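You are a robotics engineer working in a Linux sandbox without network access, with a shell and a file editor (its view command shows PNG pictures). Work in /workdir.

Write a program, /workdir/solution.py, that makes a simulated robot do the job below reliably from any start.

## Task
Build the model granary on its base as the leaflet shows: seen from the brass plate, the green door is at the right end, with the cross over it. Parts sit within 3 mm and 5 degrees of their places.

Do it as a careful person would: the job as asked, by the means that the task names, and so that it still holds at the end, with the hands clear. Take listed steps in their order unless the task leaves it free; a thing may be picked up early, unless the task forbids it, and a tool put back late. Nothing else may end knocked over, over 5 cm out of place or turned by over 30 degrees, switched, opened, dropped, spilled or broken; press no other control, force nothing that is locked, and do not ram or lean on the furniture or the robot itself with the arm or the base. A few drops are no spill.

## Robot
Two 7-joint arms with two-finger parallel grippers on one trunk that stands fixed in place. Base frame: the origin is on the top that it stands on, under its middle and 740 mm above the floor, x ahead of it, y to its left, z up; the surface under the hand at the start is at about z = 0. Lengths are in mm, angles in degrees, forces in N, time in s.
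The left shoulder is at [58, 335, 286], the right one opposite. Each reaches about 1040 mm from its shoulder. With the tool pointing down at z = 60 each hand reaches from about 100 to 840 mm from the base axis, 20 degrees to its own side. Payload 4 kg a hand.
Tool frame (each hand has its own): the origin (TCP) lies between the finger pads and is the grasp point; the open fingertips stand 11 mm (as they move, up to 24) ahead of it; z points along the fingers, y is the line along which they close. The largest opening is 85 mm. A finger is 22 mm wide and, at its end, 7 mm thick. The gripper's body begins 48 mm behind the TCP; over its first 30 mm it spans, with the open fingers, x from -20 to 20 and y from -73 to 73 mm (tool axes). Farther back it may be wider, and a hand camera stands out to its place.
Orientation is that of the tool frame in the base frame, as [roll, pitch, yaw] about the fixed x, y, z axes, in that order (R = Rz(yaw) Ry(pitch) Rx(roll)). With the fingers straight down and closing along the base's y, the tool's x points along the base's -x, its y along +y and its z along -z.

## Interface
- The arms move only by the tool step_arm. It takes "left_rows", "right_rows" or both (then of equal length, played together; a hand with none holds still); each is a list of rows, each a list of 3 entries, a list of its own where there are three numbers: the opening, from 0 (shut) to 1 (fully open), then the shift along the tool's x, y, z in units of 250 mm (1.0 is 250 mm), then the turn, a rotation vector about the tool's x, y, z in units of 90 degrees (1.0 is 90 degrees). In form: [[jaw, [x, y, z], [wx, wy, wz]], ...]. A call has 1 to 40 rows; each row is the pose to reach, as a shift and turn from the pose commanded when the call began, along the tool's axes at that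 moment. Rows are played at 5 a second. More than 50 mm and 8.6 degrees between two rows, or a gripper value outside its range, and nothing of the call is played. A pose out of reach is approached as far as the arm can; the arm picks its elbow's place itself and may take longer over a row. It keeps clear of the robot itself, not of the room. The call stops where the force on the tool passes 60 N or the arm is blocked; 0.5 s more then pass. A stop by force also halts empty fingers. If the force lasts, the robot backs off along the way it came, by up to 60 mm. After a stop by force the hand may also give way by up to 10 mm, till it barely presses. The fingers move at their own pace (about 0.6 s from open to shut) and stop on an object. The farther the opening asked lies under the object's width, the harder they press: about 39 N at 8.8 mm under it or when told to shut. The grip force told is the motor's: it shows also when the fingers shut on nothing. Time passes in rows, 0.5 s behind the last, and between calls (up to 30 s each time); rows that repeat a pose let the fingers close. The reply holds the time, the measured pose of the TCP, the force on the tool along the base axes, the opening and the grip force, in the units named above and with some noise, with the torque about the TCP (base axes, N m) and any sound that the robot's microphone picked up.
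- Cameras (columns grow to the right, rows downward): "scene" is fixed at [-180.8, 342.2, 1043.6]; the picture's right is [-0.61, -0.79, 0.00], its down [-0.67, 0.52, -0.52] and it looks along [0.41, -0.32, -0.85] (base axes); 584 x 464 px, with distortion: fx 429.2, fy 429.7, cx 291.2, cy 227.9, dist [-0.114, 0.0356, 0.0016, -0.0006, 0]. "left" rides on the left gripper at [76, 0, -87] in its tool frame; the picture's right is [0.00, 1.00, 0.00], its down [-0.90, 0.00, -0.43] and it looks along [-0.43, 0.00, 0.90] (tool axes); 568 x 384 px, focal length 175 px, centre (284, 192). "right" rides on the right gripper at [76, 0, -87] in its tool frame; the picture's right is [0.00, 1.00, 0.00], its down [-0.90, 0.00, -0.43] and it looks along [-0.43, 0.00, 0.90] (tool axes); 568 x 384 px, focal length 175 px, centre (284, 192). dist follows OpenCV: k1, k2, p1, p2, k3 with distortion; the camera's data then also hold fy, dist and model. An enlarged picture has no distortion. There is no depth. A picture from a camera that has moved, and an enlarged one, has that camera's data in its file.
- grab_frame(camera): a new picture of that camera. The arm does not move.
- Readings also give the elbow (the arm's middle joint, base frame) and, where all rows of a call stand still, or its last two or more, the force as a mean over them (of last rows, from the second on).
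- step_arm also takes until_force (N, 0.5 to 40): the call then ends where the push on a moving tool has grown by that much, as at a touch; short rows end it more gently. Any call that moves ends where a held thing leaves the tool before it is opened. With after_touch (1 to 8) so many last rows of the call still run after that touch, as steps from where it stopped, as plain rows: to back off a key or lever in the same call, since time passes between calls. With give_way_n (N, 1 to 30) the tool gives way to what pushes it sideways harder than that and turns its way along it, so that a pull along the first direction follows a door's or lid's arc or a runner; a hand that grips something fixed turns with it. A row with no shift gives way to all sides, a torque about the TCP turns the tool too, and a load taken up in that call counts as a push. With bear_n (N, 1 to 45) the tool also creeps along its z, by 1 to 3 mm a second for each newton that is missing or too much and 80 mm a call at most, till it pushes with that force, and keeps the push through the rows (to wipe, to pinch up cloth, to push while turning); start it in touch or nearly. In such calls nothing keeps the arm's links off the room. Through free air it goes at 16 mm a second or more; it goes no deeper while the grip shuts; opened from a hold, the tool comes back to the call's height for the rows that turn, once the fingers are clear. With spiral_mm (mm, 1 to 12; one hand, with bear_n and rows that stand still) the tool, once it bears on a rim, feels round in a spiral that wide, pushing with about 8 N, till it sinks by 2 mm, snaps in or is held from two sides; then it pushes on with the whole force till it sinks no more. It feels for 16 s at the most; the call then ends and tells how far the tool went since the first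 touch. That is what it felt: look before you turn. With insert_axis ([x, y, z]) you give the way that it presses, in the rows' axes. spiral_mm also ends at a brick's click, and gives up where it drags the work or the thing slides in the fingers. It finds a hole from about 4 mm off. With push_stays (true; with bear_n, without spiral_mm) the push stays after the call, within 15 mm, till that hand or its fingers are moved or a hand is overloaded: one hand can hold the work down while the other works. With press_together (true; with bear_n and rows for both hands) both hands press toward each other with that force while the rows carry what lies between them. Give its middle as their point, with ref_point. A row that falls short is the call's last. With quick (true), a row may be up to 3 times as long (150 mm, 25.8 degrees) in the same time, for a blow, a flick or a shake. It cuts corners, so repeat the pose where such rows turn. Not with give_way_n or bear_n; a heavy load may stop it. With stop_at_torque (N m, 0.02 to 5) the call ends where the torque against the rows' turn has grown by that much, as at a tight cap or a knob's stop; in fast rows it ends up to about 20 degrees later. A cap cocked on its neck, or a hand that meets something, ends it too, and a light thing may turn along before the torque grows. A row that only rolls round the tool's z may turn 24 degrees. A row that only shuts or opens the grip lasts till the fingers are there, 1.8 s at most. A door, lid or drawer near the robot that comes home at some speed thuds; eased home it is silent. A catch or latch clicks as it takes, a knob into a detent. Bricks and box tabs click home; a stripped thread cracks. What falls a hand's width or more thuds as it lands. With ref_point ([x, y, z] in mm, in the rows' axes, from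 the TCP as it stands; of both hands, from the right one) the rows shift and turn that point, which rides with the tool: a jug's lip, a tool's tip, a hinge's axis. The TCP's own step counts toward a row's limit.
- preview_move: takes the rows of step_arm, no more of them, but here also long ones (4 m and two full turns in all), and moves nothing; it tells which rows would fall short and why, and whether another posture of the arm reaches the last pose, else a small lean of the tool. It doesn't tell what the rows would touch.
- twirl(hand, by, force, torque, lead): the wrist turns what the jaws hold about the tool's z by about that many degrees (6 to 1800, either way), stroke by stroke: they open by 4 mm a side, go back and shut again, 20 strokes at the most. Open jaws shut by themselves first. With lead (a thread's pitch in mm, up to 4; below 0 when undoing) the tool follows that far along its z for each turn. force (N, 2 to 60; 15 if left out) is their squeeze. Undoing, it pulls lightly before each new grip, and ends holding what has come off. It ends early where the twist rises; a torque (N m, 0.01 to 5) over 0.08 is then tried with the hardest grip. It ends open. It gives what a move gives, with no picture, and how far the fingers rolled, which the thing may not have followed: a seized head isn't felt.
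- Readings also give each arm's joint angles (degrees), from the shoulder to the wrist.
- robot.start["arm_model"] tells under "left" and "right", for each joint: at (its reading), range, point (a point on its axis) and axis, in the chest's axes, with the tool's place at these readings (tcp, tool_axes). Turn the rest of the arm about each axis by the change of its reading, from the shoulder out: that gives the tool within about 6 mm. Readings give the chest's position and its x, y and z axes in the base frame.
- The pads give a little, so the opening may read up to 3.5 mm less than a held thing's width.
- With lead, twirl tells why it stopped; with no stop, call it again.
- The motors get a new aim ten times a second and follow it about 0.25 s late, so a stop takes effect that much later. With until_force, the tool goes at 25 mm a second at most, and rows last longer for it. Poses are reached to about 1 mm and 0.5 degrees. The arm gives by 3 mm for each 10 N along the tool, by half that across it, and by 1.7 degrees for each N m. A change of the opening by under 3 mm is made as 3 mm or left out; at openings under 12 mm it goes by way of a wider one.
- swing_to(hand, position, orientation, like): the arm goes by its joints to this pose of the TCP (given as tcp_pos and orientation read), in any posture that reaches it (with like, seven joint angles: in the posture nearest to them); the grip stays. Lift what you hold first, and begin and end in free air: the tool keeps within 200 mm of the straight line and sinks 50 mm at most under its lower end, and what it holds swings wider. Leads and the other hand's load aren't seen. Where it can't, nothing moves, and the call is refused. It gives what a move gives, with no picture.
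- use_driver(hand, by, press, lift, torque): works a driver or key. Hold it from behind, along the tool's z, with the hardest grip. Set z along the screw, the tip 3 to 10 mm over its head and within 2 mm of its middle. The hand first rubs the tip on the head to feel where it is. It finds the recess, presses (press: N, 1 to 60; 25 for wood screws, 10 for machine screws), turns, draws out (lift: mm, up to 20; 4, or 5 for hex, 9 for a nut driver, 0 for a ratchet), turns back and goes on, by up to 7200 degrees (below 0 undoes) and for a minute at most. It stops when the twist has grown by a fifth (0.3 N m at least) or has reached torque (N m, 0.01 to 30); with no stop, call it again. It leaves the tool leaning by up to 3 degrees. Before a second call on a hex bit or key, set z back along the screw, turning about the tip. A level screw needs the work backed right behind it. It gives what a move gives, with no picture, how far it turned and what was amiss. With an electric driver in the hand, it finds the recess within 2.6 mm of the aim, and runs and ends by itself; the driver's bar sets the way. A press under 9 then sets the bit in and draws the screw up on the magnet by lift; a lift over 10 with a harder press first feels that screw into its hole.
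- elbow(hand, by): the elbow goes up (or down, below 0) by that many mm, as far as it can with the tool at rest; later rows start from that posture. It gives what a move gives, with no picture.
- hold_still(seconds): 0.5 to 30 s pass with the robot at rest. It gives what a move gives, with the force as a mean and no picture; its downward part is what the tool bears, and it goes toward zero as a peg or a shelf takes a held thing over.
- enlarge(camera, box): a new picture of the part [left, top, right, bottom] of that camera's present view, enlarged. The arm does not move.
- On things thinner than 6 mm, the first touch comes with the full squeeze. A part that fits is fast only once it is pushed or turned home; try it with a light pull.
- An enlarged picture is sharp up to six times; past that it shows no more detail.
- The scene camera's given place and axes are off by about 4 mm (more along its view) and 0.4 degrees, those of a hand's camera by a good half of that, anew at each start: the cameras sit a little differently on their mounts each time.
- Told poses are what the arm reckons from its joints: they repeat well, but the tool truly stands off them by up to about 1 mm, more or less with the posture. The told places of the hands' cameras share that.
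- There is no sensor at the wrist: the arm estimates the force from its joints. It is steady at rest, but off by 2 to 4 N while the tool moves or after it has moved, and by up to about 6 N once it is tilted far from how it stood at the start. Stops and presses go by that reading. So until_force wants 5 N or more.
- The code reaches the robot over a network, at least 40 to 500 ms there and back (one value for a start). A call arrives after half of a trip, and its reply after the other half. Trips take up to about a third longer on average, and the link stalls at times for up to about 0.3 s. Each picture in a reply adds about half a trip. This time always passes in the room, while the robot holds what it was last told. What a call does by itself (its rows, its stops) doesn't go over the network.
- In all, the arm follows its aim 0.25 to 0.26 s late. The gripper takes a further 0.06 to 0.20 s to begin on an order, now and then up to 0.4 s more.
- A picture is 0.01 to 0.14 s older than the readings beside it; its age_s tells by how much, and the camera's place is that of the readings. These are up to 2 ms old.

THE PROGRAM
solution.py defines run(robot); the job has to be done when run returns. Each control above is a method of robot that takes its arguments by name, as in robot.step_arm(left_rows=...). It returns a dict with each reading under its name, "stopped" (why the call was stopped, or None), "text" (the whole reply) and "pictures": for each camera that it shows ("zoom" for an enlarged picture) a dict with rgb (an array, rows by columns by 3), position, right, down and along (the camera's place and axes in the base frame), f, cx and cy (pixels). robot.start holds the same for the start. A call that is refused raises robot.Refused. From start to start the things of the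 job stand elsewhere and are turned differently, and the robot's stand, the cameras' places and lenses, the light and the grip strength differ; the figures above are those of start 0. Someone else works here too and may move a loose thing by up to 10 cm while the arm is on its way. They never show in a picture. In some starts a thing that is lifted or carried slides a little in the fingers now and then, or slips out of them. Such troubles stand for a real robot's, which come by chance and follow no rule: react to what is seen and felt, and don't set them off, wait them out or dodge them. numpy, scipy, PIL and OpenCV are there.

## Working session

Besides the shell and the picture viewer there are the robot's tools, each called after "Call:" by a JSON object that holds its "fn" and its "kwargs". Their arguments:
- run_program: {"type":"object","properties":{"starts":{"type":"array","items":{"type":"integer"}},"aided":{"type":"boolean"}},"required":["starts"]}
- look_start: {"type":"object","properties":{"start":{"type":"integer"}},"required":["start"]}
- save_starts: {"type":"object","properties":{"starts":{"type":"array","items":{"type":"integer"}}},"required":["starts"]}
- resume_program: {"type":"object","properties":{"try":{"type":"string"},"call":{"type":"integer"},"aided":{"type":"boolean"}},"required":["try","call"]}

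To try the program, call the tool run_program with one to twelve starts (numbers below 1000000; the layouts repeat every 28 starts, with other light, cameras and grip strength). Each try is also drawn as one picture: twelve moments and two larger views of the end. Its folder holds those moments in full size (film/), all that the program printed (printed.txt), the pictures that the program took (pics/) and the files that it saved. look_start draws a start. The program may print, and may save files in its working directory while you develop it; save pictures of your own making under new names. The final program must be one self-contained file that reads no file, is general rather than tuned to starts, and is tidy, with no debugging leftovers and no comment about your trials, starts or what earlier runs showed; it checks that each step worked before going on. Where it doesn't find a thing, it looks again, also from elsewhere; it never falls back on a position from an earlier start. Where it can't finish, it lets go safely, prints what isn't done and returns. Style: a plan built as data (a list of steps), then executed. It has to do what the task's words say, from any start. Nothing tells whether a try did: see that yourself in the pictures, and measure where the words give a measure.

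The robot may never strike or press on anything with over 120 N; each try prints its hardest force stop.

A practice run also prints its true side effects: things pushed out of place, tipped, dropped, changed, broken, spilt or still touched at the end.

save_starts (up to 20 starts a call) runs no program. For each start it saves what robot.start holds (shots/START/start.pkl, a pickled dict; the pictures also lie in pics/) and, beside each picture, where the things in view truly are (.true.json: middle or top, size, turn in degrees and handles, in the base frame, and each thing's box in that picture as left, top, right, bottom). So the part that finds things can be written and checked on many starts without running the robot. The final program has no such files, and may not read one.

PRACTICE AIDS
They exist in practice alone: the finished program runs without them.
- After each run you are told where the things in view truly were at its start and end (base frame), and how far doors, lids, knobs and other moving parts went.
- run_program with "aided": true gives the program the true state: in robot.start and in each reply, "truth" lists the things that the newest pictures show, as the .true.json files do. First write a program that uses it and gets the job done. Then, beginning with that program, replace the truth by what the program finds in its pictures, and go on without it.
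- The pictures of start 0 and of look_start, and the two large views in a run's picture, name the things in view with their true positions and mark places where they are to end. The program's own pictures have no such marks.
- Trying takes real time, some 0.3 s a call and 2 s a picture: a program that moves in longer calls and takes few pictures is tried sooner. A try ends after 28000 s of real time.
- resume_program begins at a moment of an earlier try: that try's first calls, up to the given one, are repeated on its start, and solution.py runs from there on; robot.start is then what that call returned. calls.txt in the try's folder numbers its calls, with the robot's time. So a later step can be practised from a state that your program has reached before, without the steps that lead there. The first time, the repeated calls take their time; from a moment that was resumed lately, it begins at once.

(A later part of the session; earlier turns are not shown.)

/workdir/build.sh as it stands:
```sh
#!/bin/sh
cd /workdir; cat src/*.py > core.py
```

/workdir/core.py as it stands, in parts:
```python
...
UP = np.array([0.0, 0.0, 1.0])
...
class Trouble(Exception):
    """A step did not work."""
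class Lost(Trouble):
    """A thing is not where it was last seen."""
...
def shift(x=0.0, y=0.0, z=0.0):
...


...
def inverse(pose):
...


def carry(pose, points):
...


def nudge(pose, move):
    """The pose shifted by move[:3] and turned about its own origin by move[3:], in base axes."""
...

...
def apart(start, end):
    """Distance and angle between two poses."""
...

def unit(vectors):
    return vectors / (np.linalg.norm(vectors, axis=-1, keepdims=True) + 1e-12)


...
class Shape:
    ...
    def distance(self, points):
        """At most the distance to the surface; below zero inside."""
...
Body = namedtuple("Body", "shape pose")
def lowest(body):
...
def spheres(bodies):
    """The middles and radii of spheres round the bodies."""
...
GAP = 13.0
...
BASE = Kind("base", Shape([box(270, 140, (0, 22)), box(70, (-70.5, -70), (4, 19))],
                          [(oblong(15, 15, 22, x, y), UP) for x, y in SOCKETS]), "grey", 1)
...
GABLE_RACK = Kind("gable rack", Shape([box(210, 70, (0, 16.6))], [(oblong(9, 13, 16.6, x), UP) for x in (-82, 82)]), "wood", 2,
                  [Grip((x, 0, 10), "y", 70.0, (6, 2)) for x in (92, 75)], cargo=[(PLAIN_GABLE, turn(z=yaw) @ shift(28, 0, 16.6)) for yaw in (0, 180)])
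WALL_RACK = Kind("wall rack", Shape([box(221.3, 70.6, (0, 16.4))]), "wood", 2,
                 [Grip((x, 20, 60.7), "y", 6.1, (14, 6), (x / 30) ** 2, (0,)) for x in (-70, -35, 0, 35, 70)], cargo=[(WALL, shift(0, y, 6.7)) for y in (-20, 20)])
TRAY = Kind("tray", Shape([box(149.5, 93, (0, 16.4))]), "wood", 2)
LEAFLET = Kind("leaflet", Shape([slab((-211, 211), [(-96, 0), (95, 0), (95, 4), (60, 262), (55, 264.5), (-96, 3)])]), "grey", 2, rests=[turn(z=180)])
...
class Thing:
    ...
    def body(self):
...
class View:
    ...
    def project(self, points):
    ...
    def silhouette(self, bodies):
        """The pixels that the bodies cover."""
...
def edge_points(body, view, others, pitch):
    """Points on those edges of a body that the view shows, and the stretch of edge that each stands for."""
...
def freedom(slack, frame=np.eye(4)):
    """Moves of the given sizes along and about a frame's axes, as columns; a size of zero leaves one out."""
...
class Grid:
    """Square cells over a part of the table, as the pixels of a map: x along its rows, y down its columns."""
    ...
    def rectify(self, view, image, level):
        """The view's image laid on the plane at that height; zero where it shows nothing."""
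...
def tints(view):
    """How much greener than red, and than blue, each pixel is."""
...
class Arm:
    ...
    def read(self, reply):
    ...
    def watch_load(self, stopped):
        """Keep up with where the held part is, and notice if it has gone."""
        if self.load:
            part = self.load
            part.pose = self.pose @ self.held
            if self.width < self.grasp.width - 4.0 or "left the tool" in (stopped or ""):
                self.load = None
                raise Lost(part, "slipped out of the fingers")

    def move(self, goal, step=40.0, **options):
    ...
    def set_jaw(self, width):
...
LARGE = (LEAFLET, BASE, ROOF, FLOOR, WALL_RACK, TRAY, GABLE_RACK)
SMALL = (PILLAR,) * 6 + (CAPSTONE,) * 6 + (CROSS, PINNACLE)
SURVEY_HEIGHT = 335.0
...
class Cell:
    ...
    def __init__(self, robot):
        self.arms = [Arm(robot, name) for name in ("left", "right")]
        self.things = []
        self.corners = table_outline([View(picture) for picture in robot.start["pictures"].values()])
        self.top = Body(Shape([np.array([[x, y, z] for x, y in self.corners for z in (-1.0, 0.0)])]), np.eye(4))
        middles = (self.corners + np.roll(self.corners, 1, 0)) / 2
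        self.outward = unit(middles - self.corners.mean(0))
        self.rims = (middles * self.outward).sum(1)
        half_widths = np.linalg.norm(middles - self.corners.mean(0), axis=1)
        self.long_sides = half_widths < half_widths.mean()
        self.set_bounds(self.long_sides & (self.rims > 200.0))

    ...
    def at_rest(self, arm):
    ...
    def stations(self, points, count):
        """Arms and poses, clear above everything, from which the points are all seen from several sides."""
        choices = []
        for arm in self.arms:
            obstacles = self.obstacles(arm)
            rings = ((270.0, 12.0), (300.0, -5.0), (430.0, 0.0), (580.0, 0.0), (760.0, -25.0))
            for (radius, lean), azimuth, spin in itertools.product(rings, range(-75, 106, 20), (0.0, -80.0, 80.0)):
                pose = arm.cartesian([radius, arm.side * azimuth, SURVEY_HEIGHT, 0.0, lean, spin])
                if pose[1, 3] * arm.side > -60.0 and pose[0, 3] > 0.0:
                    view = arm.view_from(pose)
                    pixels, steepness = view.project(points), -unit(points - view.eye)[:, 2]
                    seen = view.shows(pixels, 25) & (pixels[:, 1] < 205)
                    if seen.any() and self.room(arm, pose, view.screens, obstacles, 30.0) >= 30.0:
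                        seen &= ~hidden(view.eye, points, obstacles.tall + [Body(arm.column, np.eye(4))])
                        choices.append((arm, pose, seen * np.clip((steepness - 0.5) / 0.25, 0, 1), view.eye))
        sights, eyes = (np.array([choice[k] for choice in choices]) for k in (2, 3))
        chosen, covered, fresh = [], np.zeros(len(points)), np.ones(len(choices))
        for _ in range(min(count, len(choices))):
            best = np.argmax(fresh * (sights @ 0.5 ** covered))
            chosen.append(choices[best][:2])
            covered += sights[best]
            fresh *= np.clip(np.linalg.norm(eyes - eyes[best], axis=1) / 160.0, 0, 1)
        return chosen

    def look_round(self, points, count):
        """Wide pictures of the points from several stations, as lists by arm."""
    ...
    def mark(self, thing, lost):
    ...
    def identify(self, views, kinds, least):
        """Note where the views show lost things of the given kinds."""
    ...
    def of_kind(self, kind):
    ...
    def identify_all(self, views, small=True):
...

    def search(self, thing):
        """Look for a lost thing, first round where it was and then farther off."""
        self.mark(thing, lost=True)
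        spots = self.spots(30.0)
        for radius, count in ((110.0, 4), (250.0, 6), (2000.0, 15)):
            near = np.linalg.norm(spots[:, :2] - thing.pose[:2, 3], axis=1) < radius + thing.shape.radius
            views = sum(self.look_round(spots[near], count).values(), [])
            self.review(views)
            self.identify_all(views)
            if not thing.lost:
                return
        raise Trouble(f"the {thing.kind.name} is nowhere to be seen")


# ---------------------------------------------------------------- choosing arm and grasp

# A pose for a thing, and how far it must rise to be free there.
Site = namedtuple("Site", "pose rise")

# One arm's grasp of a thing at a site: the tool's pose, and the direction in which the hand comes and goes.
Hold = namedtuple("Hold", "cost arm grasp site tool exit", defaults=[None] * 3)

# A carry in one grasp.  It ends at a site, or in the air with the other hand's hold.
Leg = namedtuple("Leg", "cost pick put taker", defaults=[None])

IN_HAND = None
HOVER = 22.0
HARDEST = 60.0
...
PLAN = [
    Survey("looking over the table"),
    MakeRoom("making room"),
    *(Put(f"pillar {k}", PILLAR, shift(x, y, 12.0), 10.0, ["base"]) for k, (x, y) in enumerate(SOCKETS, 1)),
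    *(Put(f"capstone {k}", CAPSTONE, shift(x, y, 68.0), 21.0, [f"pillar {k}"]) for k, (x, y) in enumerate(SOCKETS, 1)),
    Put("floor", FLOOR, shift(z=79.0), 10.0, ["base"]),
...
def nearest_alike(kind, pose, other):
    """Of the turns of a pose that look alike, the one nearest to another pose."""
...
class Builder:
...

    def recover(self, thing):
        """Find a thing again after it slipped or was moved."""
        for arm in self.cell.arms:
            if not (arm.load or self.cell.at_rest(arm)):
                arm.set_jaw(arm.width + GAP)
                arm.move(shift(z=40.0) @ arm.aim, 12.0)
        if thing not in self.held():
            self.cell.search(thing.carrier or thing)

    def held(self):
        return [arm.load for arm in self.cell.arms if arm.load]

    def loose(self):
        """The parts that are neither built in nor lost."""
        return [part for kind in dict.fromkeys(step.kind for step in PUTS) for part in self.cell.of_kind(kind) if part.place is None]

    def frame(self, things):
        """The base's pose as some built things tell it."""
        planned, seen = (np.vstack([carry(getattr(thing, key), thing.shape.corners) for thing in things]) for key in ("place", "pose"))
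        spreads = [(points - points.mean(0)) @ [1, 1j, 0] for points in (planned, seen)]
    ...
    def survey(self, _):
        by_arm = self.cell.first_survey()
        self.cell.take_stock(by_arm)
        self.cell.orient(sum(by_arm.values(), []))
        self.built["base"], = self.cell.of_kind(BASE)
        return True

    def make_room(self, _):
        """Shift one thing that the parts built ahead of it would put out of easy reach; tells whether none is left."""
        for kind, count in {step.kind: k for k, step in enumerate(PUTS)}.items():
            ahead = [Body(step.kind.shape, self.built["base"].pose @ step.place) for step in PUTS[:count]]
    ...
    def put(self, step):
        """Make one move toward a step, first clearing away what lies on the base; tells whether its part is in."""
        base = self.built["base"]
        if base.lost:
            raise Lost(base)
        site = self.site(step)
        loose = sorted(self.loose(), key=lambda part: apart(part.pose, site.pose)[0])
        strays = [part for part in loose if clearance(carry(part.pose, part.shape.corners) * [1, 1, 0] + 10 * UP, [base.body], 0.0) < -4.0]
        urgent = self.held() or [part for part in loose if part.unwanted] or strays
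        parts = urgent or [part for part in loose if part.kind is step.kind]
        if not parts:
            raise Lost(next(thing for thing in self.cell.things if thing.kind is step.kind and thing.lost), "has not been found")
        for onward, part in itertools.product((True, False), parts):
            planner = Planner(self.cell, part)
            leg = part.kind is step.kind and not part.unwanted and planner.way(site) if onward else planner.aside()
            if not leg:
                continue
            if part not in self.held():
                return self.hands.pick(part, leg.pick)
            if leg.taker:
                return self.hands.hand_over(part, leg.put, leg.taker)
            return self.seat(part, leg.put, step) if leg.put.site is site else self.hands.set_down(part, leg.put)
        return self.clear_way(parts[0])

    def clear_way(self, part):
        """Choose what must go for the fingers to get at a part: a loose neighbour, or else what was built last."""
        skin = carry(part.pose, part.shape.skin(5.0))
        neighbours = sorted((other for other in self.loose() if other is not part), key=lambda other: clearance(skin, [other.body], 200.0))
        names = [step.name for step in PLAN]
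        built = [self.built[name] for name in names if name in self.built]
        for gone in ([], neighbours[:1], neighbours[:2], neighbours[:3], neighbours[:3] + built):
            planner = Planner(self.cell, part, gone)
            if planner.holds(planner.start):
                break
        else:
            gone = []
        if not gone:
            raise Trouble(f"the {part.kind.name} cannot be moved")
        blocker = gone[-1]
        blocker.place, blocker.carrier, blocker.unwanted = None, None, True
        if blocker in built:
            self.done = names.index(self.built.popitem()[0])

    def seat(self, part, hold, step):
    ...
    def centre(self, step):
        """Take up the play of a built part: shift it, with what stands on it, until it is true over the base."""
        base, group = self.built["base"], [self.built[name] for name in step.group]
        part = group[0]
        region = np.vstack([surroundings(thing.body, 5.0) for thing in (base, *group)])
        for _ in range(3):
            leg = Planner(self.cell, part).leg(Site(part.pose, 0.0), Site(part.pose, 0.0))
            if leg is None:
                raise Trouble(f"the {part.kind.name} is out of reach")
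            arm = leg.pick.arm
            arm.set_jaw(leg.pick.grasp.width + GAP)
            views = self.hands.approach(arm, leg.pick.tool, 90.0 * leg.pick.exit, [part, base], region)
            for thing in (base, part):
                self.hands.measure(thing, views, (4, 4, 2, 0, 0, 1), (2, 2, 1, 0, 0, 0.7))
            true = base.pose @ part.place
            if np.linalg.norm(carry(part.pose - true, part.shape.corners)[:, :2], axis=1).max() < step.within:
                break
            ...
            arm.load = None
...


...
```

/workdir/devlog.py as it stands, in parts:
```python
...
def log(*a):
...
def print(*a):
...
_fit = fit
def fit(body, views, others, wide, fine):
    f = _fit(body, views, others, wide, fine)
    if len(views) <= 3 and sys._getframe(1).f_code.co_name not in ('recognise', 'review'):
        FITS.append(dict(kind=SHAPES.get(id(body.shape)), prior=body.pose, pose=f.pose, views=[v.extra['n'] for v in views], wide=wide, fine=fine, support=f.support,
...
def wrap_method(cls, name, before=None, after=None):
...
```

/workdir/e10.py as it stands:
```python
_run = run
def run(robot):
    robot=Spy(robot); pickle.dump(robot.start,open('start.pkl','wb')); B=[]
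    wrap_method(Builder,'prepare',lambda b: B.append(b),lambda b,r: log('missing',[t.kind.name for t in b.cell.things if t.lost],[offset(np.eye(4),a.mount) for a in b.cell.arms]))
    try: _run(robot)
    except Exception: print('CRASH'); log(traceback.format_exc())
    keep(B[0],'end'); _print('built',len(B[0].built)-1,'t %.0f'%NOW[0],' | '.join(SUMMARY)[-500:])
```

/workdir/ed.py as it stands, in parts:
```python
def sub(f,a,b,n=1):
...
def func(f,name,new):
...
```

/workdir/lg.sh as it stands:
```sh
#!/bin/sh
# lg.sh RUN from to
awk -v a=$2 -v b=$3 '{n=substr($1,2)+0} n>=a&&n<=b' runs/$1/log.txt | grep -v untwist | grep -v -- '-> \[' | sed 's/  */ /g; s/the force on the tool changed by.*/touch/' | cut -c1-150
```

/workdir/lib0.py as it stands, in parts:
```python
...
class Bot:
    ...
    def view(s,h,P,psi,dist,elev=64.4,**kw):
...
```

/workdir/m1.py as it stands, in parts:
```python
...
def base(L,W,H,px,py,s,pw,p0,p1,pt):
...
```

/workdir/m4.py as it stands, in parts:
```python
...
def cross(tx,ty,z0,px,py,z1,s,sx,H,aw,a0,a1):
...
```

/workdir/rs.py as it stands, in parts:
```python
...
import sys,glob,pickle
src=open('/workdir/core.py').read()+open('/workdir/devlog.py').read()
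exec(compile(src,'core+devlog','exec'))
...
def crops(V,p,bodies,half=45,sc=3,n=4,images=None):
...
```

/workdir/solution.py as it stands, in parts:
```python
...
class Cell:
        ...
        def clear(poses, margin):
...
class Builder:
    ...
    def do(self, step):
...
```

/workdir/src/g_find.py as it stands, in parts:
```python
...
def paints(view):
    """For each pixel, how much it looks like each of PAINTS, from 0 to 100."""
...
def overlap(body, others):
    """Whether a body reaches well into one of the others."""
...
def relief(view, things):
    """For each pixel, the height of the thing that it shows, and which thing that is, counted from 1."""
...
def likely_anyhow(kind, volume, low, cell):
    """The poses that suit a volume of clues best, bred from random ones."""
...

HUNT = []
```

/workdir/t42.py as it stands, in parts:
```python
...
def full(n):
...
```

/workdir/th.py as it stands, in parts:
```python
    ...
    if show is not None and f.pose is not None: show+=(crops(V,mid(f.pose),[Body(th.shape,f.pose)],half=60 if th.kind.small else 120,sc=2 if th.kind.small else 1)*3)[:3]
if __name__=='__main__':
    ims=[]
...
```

View /workdir/v/a.png

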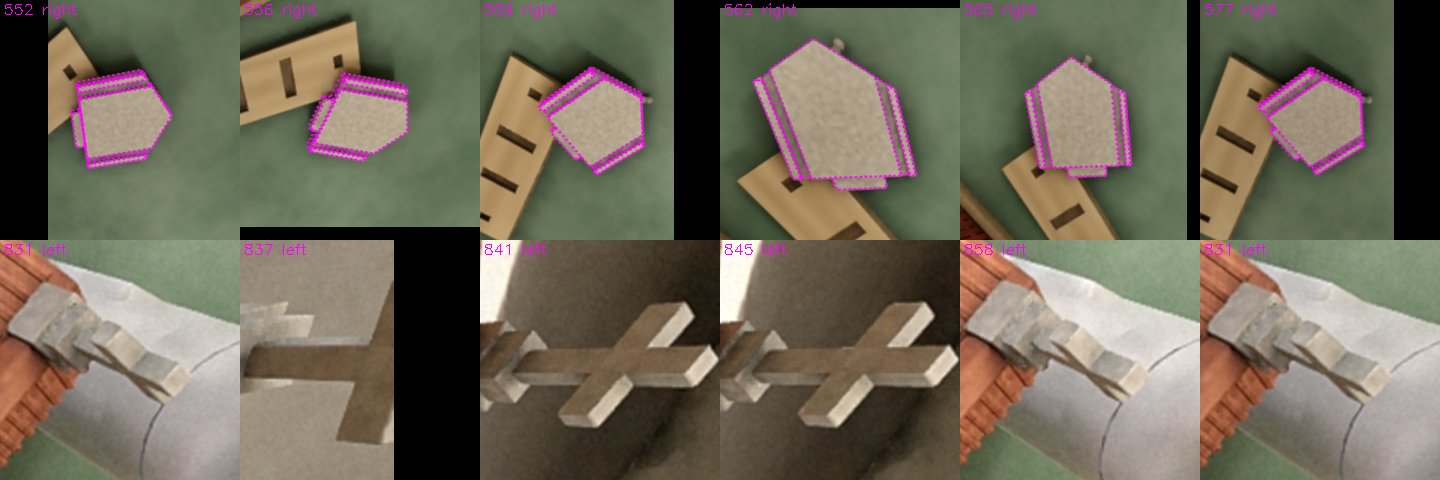

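```bash
cd /workdir; export OMP_NUM_THREADS=1; python - <<'E'
from ed import *
func('g','clues','''
def clues(view, kind, things, fixtures, table):
    """For each pixel: how its paint speaks for a part, how near an unexplained edge is, and whether it counts; then its relief."""
    heights, owners = relief(view, things)
    _, red, wood, grey = np.moveaxis(paints(view) / np.float32(100), -1, 0)
    suits, odd = red if kind.paint == "red" else wood + grey, np.ones_like(red)
    light, blue = np.log(cv2.GaussianBlur(view.rgb.mean(2, dtype=np.float32), (0, 0), 1.0) + 20.0), tints(view)[1]
    edges = cv2.Canny(np.uint8(90 * (light - 2.9)), 18, 36) * (ndimage.grey_dilation(suits, 5) > 0.5)
    bodies = [thing.body for thing in things]
    for k in np.unique(owners[owners > 0]):
        own = owners == k
        if (things[k - 1].kind.paint == "red") == (kind.paint == "red"):
            odd[own] = np.maximum((light[own] - np.percentile(light[own], 70)) / 0.12, (np.percentile(blue[own], 30) - blue[own]) / 0.05) - 1
        points, stretch = edge_points(bodies[k - 1], view, bodies, 8.0)
        cv2.polylines(edges, view.project(np.stack([points - stretch / 2, points + stretch / 2], 1)).round().astype(np.int32), False, 0, 5)
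    telling = view.silhouette([table]) & ~ndimage.binary_dilation(view.silhouette(fixtures + view.screens), iterations=3)
    counts = ~ndimage.binary_dilation(view.silhouette(view.screens[:2]), iterations=3)
    nearness = np.exp(-(ndimage.distance_transform_edt(edges == 0) / 2.5) ** 2)
    return np.float16(np.dstack([telling * (suits * odd.clip(0, 1) - 3 * (1 - suits)), counts * nearness, counts])), heights
''')
func('g','hunt','''
def hunt(part, views, things, fixtures, table, radius):
    """The pose of a lost part, if the views show it plainly within a radius of where it was."""
    kind, middle = part.kind, part.pose[:3, 3]
    grid, levels = Grid(middle[:2] - radius, middle[:2] + radius, 3.0), np.arange(-3.0, min(middle[2] + 130.0, 270.0), 3.0)
    found = [clues(view, kind, things, fixtures, table) for view in views]
    volume = np.full((len(levels), *grid.size[::-1], 2), (-1.0, 0.0), np.float16)
    for k, level in list(enumerate(levels))[1:-1]:
        seen = sum(grid.rectify(view, image * np.float32(heights <= level)[..., None], level) for view, (image, heights) in zip(views, found))
        volume[k, 1:-1, 1:-1] = (seen[..., :2] / (seen[..., 2:] + 1.5)).clip(-1, 1)[1:-1, 1:-1]
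    known = fixtures + [thing.body for thing in things]
    firm = fixtures + [thing.body for thing in things if kind.small or not thing.kind.small]
    wide, fine = freedom((5, 5, 7, *[15 if kind.small else 6] * 3)), freedom((3, 3, 3, 8, 8, 8))
    best, least = None, 0.4
    for pose in [part.pose, *itertools.islice(likely_anyhow(kind, volume, np.append(grid.low, levels[0]), grid.cell), 25)]:
        one = fit(Body(kind.shape, pose), views, known, wide, fine)
        quality = one.support * one.count / (one.count + 20)
        if quality > least and not overlap(Body(kind.shape, one.pose), firm):
            best, least = one.pose, quality
    return best
''')
s=open('src/g_find.py').read().replace('\n\nHUNT = []\n','\n\n'); open('src/g_find.py','w').write(s)
sub('a','''def unit(vectors)''','''def levelled(pose, slack):
    """The pose with its z axis made vertical, if that takes less than so many degrees."""
    lean = np.degrees(np.cross(pose[:3, 2], np.sign(pose[2, 2]) * UP))
    return nudge(pose, np.r_[0, 0, 0, lean]) if np.linalg.norm(lean) < slack else pose


def unit(vectors)''')
sub('h','self.things = []\n','self.things, self.tried = [], []\n')
sub('h','''        chosen, covered, fresh = [], np.zeros(len(points)), np.ones(len(choices))
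''','''        chosen, covered = [], np.zeros(len(points))
        fresh = np.clip(cdist(eyes, [np.zeros(3), *self.tried]).min(1) / 100.0, 0.2, 1)
''')
sub('h','''            covered += sights[best]
''','''            self.tried.append(eyes[best])
            covered += sights[best]
''')
sub('h','sights, eyes = (np.array([choice[k] for choice in choices]) for k in (2, 3))','sights, eyes = np.array([choice[2] for choice in choices]), np.reshape([choice[3] for choice in choices], (-1, 3))')
sub('h','from which the points are all seen from several sides."""','from which the points are all seen from several sides; untried ones if they will do."""')
func('h','review','''
    def review(self, views, things):
        """Count as lost those of the things that the views should show plainly and do not."""
        loads = [arm.load for arm in self.arms]
        for thing in things:
            if not (thing.lost or thing in loads):
                found = fit(thing.body, views, self.bodies(thing, *loads), None, freedom((2, 2, 1, 0, 0, 1)))
                if found.count > 25 and found.support < 0.25:
                    self.mark(thing, lost=True)

    def hunt_for(self, part, views, radius):
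        """Note where the views show a lost part, however it lies."""
        things = [thing for thing in self.things if not thing.lost and thing.kind is not LEAFLET]
        pose = hunt(part, views, things, self.bodies(*things), self.top, radius + part.shape.radius)
        if pose is not None:
            part.pose, part.lost = levelled(pose, 85.0 / part.shape.radius), False
''')
func('h','search','''
    def search(self, thing):
        """Look for a lost thing, first round where it was and then farther off.  A built part counts as there unless it is seen elsewhere."""
        self.mark(thing, lost=True)
        stands = [one for one in self.things if one.kind in STANDS]
        parts = [one for one in self.things if one.kind not in STANDS + (LEAFLET,)]
        spots, last = self.spots(30.0), carry(thing.pose, thing.shape.centre)
        for radius, count in ((110.0, 4), (110.0, 5), (250.0, 7), (np.inf, 15))[0 if last[:2].any() else -1:]:
            near = spots[np.linalg.norm(spots[:, :2] - last[:2], axis=1) < radius + thing.shape.radius]
            views = sum(self.look_round(np.vstack([near, *[last] * 10]), count).values(), [])
            self.review(views, stands)
            for kind in STANDS:
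                self.identify(views, [kind], 0.12)
            self.review(views, parts)
            for part in sorted((part for part in parts if part.lost), key=lambda part: part is not thing):
                if views and apart(part.pose, thing.pose)[0] - 250.0 < radius < np.inf:
                    self.hunt_for(part, views, radius)
                if part.place is not None:
                    part.lost = False
                elif not (part.carrier and part.carrier.lost):
                    part.carrier = None
            if count > 4:
                self.identify_all(views)
            if not thing.lost:
                return self.tried.clear()
        raise Trouble(f"the {thing.kind.name} is nowhere to be seen")
''')
sub('h','SMALL = (','STANDS = (BASE, WALL_RACK, TRAY, GABLE_RACK)\nSMALL = (')
sub('h','last[:2].any()','thing.pose[:2, 3].any()')
func('l','recover','''
    def recover(self, thing):
        """Find a thing again after it slipped or was moved, and go back to any step that has come undone."""
        for arm in self.cell.arms:
            if not (arm.load or self.cell.at_rest(arm)):
                arm.set_jaw(arm.width + GAP)
                arm.move(shift(z=40.0) @ arm.aim, 12.0)
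        if thing not in self.held():
            self.cell.search(thing)
        for name, part in list(self.built.items()):
            true = self.built["base"].pose @ part.place
            if max(apart(nearest_alike(part.kind, part.pose, true), true)) > 8.0:
                self.undo(name)

    def undo(self, name):
        part = self.built.pop(name)
        part.place = part.carrier = None
        self.done = min(self.done, [step.name for step in PLAN].index(name))
''')
sub('l','''        names = [step.name for step in PLAN]
        built = [self.built[name] for name in names if name in self.built]
''','''        built = list(self.built.values())[1:]
''')
sub('l','''        blocker = gone[-1]
        blocker.place, blocker.carrier, blocker.unwanted = None, None, True
        if blocker in built:
            self.done = names.index(self.built.popitem()[0])
''','''        gone[-1].unwanted = True
        if gone[-1] in built:
            self.undo(list(self.built)[-1])
''')
sub('l','''        if base.lost:
            raise Lost(base)
''','''        if base.lost:
            raise Lost(base)
        if step.name in self.built:
            return True
''')
sub('l','''        self.built["base"], = self.cell.of_kind(BASE)
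''','''        self.built["base"], = self.cell.of_kind(BASE)
        for thing in [thing for thing in self.cell.things if thing.lost][:1]:
            with contextlib.suppress(Trouble):
                self.cell.search(thing)
        self.cell.tried.clear()
''')
sub('f','self.width < self.grasp.width - 4.0','self.width < self.grasp.width - 4.5')
sub('e10.py',"wrap_method(Builder,'prepare',lambda b: B.append(b),lambda b,r:","wrap_method(Builder,'survey',lambda b,s: B.append(b),lambda b,r,s:")
sub('devlog.py',"('recognise', 'review')","('recognise', 'review', 'hunt')")
s=open('th.py').read(); i=s.index('def go('); j=s.index("if __name__")
s=s[:i]+'''FF=[]
def fit(*a):
    f=rs._fit(*a); FF.append(f); return f
rs.fit=fit
def go(c,V,th,rad=110,show=None):
    old=th.pose; th.lost=True; FF.clear(); t=time.time()
    if '-' in sys.argv[0] or th.place is not None or old[2,3]<25: th.pose=shift(30,20,60)@old
    c.hunt_for(th,V,rad); mid=lambda p: carry(p,th.shape.centre); q=[f.support*f.count/(f.count+20) for f in FF]
    print('  %-11s %.0fs'%(th.kind.name,time.time()-t),'LOST %.2f'%max(q) if th.lost else ('%.2f rank %d'%(max(q),np.argmax(q)),(mid(th.pose)-mid(old)).round(),th.pose[:3,2]),flush=True)
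    if show is not None: show+=(crops(V,mid(old if th.lost else th.pose),[th.body][th.lost:],half=60 if th.kind.small else 120,sc=2 if th.kind.small else 1)*3)[:3]
    th.pose,th.lost=old,False
'''+s[j:]
open('th.py','w').write(s)
E
sh build.sh; python th.py "a:pillar 1:cross" "b:plain gable:cross:pinnacle:roof" "c:wall" "h:pillar 1:capstone 1:capstone 2:capstone 4" "j:cross:roof" & python th.py "k:door gable:plain gable:front wall:floor" "g:capstone 1:pillar 2:pillar 4"  "d:pillar 1:pillar 5" c > /tmp/o2; wait; cat /tmp/o2
```

```text
a 7
  pillar      6s ('0.70 rank 2', array([ 55., -35.,  10.]), array([-0., -0.,  1.]))
  cross       3s ('0.62 rank 1', array([ 1., -1., -2.]), array([-0.,  0.,  1.]))
b 8
  plain gable 4s LOST 0.31
  cross       3s ('0.57 rank 1', array([-0., -1., -1.]), array([-0.,  0.,  1.]))
  pinnacle    3s ('0.55 rank 2', array([ 1., -1., -2.]), array([-0., -0.,  1.]))
  roof        4s ('0.66 rank 19', array([ 0., -1.,  0.]), array([-0., -0.,  1.]))
c 10
  wall        4s ('0.77 rank 3', array([15.,  6.,  4.]), array([-0.48, -0.19,  0.85]))
h 4
  pillar      2s LOST 0.18
  capstone    2s LOST 0.27
  capstone    2s ('0.55 rank 25', array([ 6., 31., 19.]), array([ 0., -0.,  1.]))
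  capstone    2s LOST 0.27
j 9
k 7Traceback (most recent call last):
  File "/workdir/th.py", line 31, in <module>
    for th in [b.built.get(n) or c.of_kind(KINDS[n])[0] for n in names] or drop: go(c,V,th,show=ims)
                                           ~~~~~^^^
KeyError: 'front wall'
Traceback (most recent call last):
  File "/workdir/th.py", line 31, in <module>
    for th in [b.built.get(n) or c.of_kind(KINDS[n])[0] for n in names] or drop: go(c,V,th,show=ims)
                                 ~~~~~~~~~~~~~~~~~~~^^^
IndexError: list index out of range
```

```bash
cd /workdir; export OMP_NUM_THREADS=1; sed -i 's/c.of_kind(KINDS\[n\])\[0\]/[t for t in c.things if t.kind.name==n][0]/' th.py; python th.py "b:plain gable" "c:wall" "h:pillar 1:capstone 1:capstone 2:capstone 4" "j:cross:roof" "k:door gable:floor" | cut -c1-110
```

```text
b 8
  plain gable 5s LOST 0.31
c 10
  wall        5s ('0.77 rank 3', array([15.,  6.,  4.]), array([-0.48, -0.19,  0.85]))
h 4
  pillar      2s LOST 0.18
  capstone    2s LOST 0.27
  capstone    2s ('0.55 rank 25', array([ 6., 31., 19.]), array([ 0., -0.,  1.]))
  capstone    2s LOST 0.27
j 9
  cross       4s LOST 0.63
  roof        6s LOST 0.43
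k 7
  door gable  4s LOST 0.56
  floor       6s ('0.65 rank 4', array([-4., 10.,  4.]), array([-0.03,  0.13,  0.99]))
```

View /workdir/v/a.png

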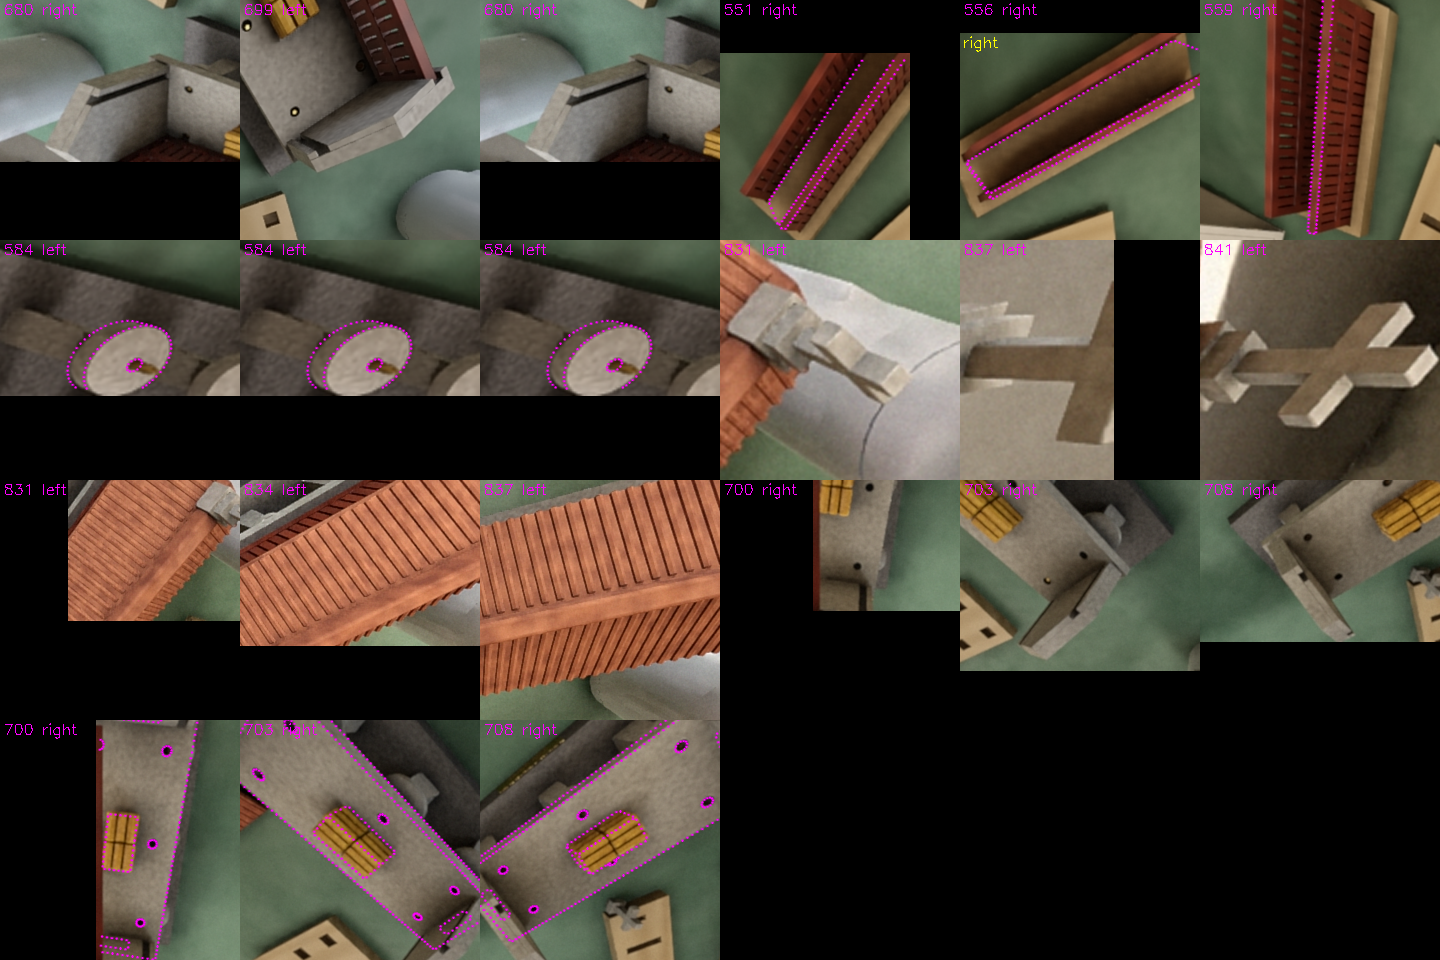

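```bash
cd /workdir; export OMP_NUM_THREADS=1; python - <<'E'
from ed import *
sub('g','''    firm = fixtures + [thing.body for thing in things if kind.small or not thing.kind.small]
''','')
sub('g','''        if quality > least and not overlap(Body(kind.shape, one.pose), firm):
''','''        if quality > least and credible(Body(kind.shape, one.pose), views, known):
''')
sub('g','''def hunt(''','''def credible(body, views, known):
    """Whether a body is seen from two sides, and is for the most part clear of the table and the known ones."""
    skin = carry(body.pose, body.shape.skin(5.0))
    buried = np.min([shape.distance(carry(inverse(pose), skin)) for shape, pose in known], axis=0) < -2.0
    eyes = [view.eye for view in views if len(edge_points(body, view, known, 7.0)[0]) >= 8]
    return (buried.mean() < 0.3 and lowest(body) > -5.0 and cdist(spheres([body])[0], spheres(known)[0]).min() > 6.0
            and any(np.linalg.norm(eye - eyes[0]) > 60.0 for eye in eyes))


def hunt(''')
E
sh build.sh; python th.py "c:wall" "h:capstone 2" "j:cross:roof" "k:door gable:floor:cross" c | cut -c1-110
```

```text
c 10
  wall        6s ('0.77 rank 3', array([8., 3., 1.]), array([-0.26, -0.11,  0.96]))
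h 4
  capstone    2s LOST 0.55
j 9
  cross       4s ('0.63 rank 0', array([-3.,  1., -8.]), array([0., 0., 1.]))
  roof        5s ('0.43 rank 9', array([-10.,   3., -50.]), array([-0.14, -0.71,  0.69]))
k 7
  door gable  4s ('0.56 rank 7', array([-5., 18.,  5.]), array([-0.02,  0.13,  0.99]))
  floor       5s ('0.65 rank 4', array([-4., 10.,  4.]), array([-0.03,  0.13,  0.99]))
  cross       3s ('0.53 rank 1', array([ 0., -1.,  0.]), array([0., 0., 1.]))
c 10
  plain gable 5s ('0.75 rank 1', array([ -55.,  -84., -155.]), array([-0.25, -0.97,  0.06]))
```

```bash
cd /workdir; export OMP_NUM_THREADS=1; ./lg.sh 017_start18 660 730 | cut -c1-130 | head -40; python - <<'E'
from ed import *
func('d','freedom','''
def freedom(slack, frame=np.eye(4), pivot=np.zeros(3)):
    """Moves of the given sizes along a frame's axes, and about them at a pivot off the origin, as columns; a size of zero leaves one out."""
    moves = np.kron(np.eye(2), frame[:3, :3]) * slack
    moves[:3] += np.radians(np.cross(pivot, moves[3:].T).T)
    return moves[:, np.array(slack) > 0]
''')
sub('g','''    wide, fine = freedom((5, 5, 7, *[15 if kind.small else 6] * 3)), freedom((3, 3, 3, 8, 8, 8))
''','')
sub('g','''        one = fit(Body(kind.shape, pose), views, known, wide, fine)
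''','''        for slack in ((5, 5, 6, 15, 15, 15), (2, 2, 3, 6, 6, 6)):
            pivot = pose[:3, :3] @ kind.shape.centre
            one = fit(Body(kind.shape, pose), views, known, freedom(slack, pivot=pivot), freedom((3, 3, 3, 8, 8, 8), pivot=pivot))
            pose = one.pose
''')
sub('g','grid.cell), 25)','grid.cell), 20)')
E
sh build.sh; python th.py "c:wall" "j:cross:roof" "k:door gable:floor:cross" c a e f l| cut -c1-110
```

```text
[662 862s] fit#90 measure wall moved [-0.05 0.04 -0.1 -0.05 -0.1 0.11] su 0.70 n 93
[662 862s] PRINT front wall: the wall sits askew
[662 862s] STEP front wall
[662 862s] pick wall [ 384.22 -240.56 109.97] right cost 0.0 tilt 0 width 6.1 exit [0. 0. 1.] to [ 383.65 -240.75 90.67]
[669 867s] fit#91 measure wall moved [-0.47 -0.52 0.84 -0. 0. -0.22] su 0.47 n 199
[672 869s] home_in err [ 0.24 0.36 -0.15 0.08 0.2 -0.02]
[673 871s] descend short 0.0 err [-1.06 1.06 -0.27 0.08 0.2 -0.02] F [1.5 0. 1. ]
[674 872s] jaw -3.9 -> 6.1 40N F [1.6 0.4 1.1]
[677 878s] fit#92 measure_load wall moved [-1.19 -0.14 -0.67 -0.07 -1.32 0.18] su 0.80 n 64
[683 882s] fit#93 measure door gable moved [-0.13 0.41 -0.22 -0. -0. 0.42] su 0.51 n 125
[683 882s] fit#94 measure plain gable moved [ 0.17 -0.54 0.05 0. 0. 0.01] su 0.46 n 291
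[684 882s] fit#95 measure_load wall moved [ 0.09 -0.14 -0.14 0.57 0.69 -0.71] su 0.61 n 69
[686 884s] home_in err [ 0.08 0.17 -0.33 -0. -0.02 0.04]
[687 887s] descend short 0.0 err [ 0.18 0.07 0.27 0.14 -0.2 -0.57] F [1.6 2.7 3.1]
[688 889s] step_arm STOP stopped in row 4 (right hand): touch
[688 889s] descend short 59.9 err [ 1.08 0.47 59.87 0.23 -0.18 -0.57] F [1.6 1.9 0.4]
[689 889s] fit#96 measure_load wall moved [ 1.06 0.15 0.11 -0.13 1.68 -0.24] su 0.48 n 69
[690 890s] PRINT front wall: the wall does not go in
[690 890s] STEP front wall
[696 896s] fit#97 measure door gable moved [ 3.6 7.09 -0.34 0. 0. 0.07] su 0.28 n 139
[696 896s] PRINT front wall: the door gable is not where it was
[696 896s] search base [ 391.15 -277.1 -0.37]
[714 916s] found base [ 389.47 -277.61 0. ] up [0. 0. 1.] lost []
[714 916s] STEP front wall
[722 928s] fit#98 measure door gable moved [ 4.35 4.69 -0.91 -0. -0. 0.11] su 0.22 n 134
[722 928s] PRINT front wall: the door gable is not where it was
[722 928s] PRINT GAVE UP front wall is not in place
c 10
  wall        7s ('0.77 rank 33', array([ 1.,  0., -1.]), array([-0.03, -0.01,  1.  ]))
j 9
  cross       5s ('0.63 rank 1', array([-3.,  1., -8.]), array([0., 0., 1.]))
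  roof        8s ('0.46 rank 19', array([ -5.,   2., -50.]), array([-0.14, -0.71,  0.69]))
k 7
  door gable  5s ('0.58 rank 18', array([-5., 18.,  5.]), array([-0.02,  0.15,  0.99]))
  floor       7s ('0.65 rank 8', array([-4., 10.,  4.]), array([-0.03,  0.13,  0.99]))
  cross       3s ('0.53 rank 7', array([ 1., -0.,  0.]), array([-0.,  0.,  1.]))
c 10
  plain gable 6s ('0.75 rank 2', array([ -55.,  -84., -155.]), array([-0.25, -0.96,  0.07]))
a 7
  pillar      4s ('0.71 rank 5', array([ -1.,  -7., -37.]), array([0., 0., 1.]))
e 6
  pillar      3s ('0.67 rank 2', array([-48.,  50., -87.]), array([-0.83,  0.56, -0.04]))
f 5
  pillar      3s ('0.61 rank 7', array([-95., 102., -85.]), array([-0.89,  0.44, -0.09]))
l 6
  pillar      3s ('0.70 rank 3', array([  47.,   38., -158.]), array([ 1.  , -0.02, -0.09]))
```

```bash
cd /workdir; export OMP_NUM_THREADS=1; python - <<'E'
from ed import *
sub('g','''    for pose in [part.pose, *itertools.islice(likely_anyhow(kind, volume, np.append(grid.low, levels[0]), grid.cell), 20)]:
''','''    for k, pose in enumerate([part.pose, *itertools.islice(likely_anyhow(kind, volume, np.append(grid.low, levels[0]), grid.cell), 20)]):
''')
sub('g','best, least = one.pose, quality\n','best, least = one.pose, quality + 0.1 * (k == 0)\n')
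sub('l','''            if max(apart(nearest_alike(part.kind, part.pose, true), true)) > 8.0:
''','''            if np.greater(apart(nearest_alike(part.kind, part.pose, true), true), (6.0, 10.0)).any():
''')
sub('l','''                raise Trouble(f"the {part.kind.name} is out of reach")
''','''                print(f"{step.name}: not done, as the fingers cannot get at it")
                break
''')
E
sh build.sh; cat core.py devlog.py e10.py > solution.py; (python reg.py $(seq 0 2 27) -w > /tmp/r0 2>&1 & python reg.py $(seq 1 2 27) -w > /tmp/r1 2>&1; wait); cat /tmp/r0 /tmp/r1 | cut -d' ' -f1,5- | sed "s/'capstone [0-9]0\?',\? \?//g" | tr '\n' ';'; cp lay2/*.pkl lay/; python sim.py 24 & python sim.py 23; wait
```

```text
0 [] [1.];2 ['capstone 190'] [1.];4 [] [1.];6 ['capstone 115', ] [1.];8 [] [1.];10 ['capstone 117'] [1.];12 [] [1.];14 [] [1.];16 [] [1.];18 ['capstone 253', 'capstone 303'] [1.];20 [] [1.];22 ['capstone 139', 'capstone 280'] [1.];24 ['capstone 144'] [1.];26 [] [1.];1 ['capstone 163'] [1.];3 ['capstone 221'] [1.];5 ['capstone 359'] [1.];7 ['capstone 223'] [1.];9 ['capstone 115'] [1.];11 ['capstone 227'] [1.];13 ['capstone 104'] [1.];15 ['capstone 102'] [1.];17 ['capstone 219'] [1.];19 [] [1.];21 ['capstone 81'] [1.];23 [] [1.];25 [] [1.];27 ['capstone 102'] [1.];23 54s DOWN pil[ 496. -155.]lying rrt3/0s pil:r4/20 cap:r7/0
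24 61s SLIDE[-19. -33. -24.] gab:l0/10 pil:l4/40x rrt2/0s DOWN doo[ 671. -131.] DOWN pla[ 671. -131.] pin:l8/20x
```

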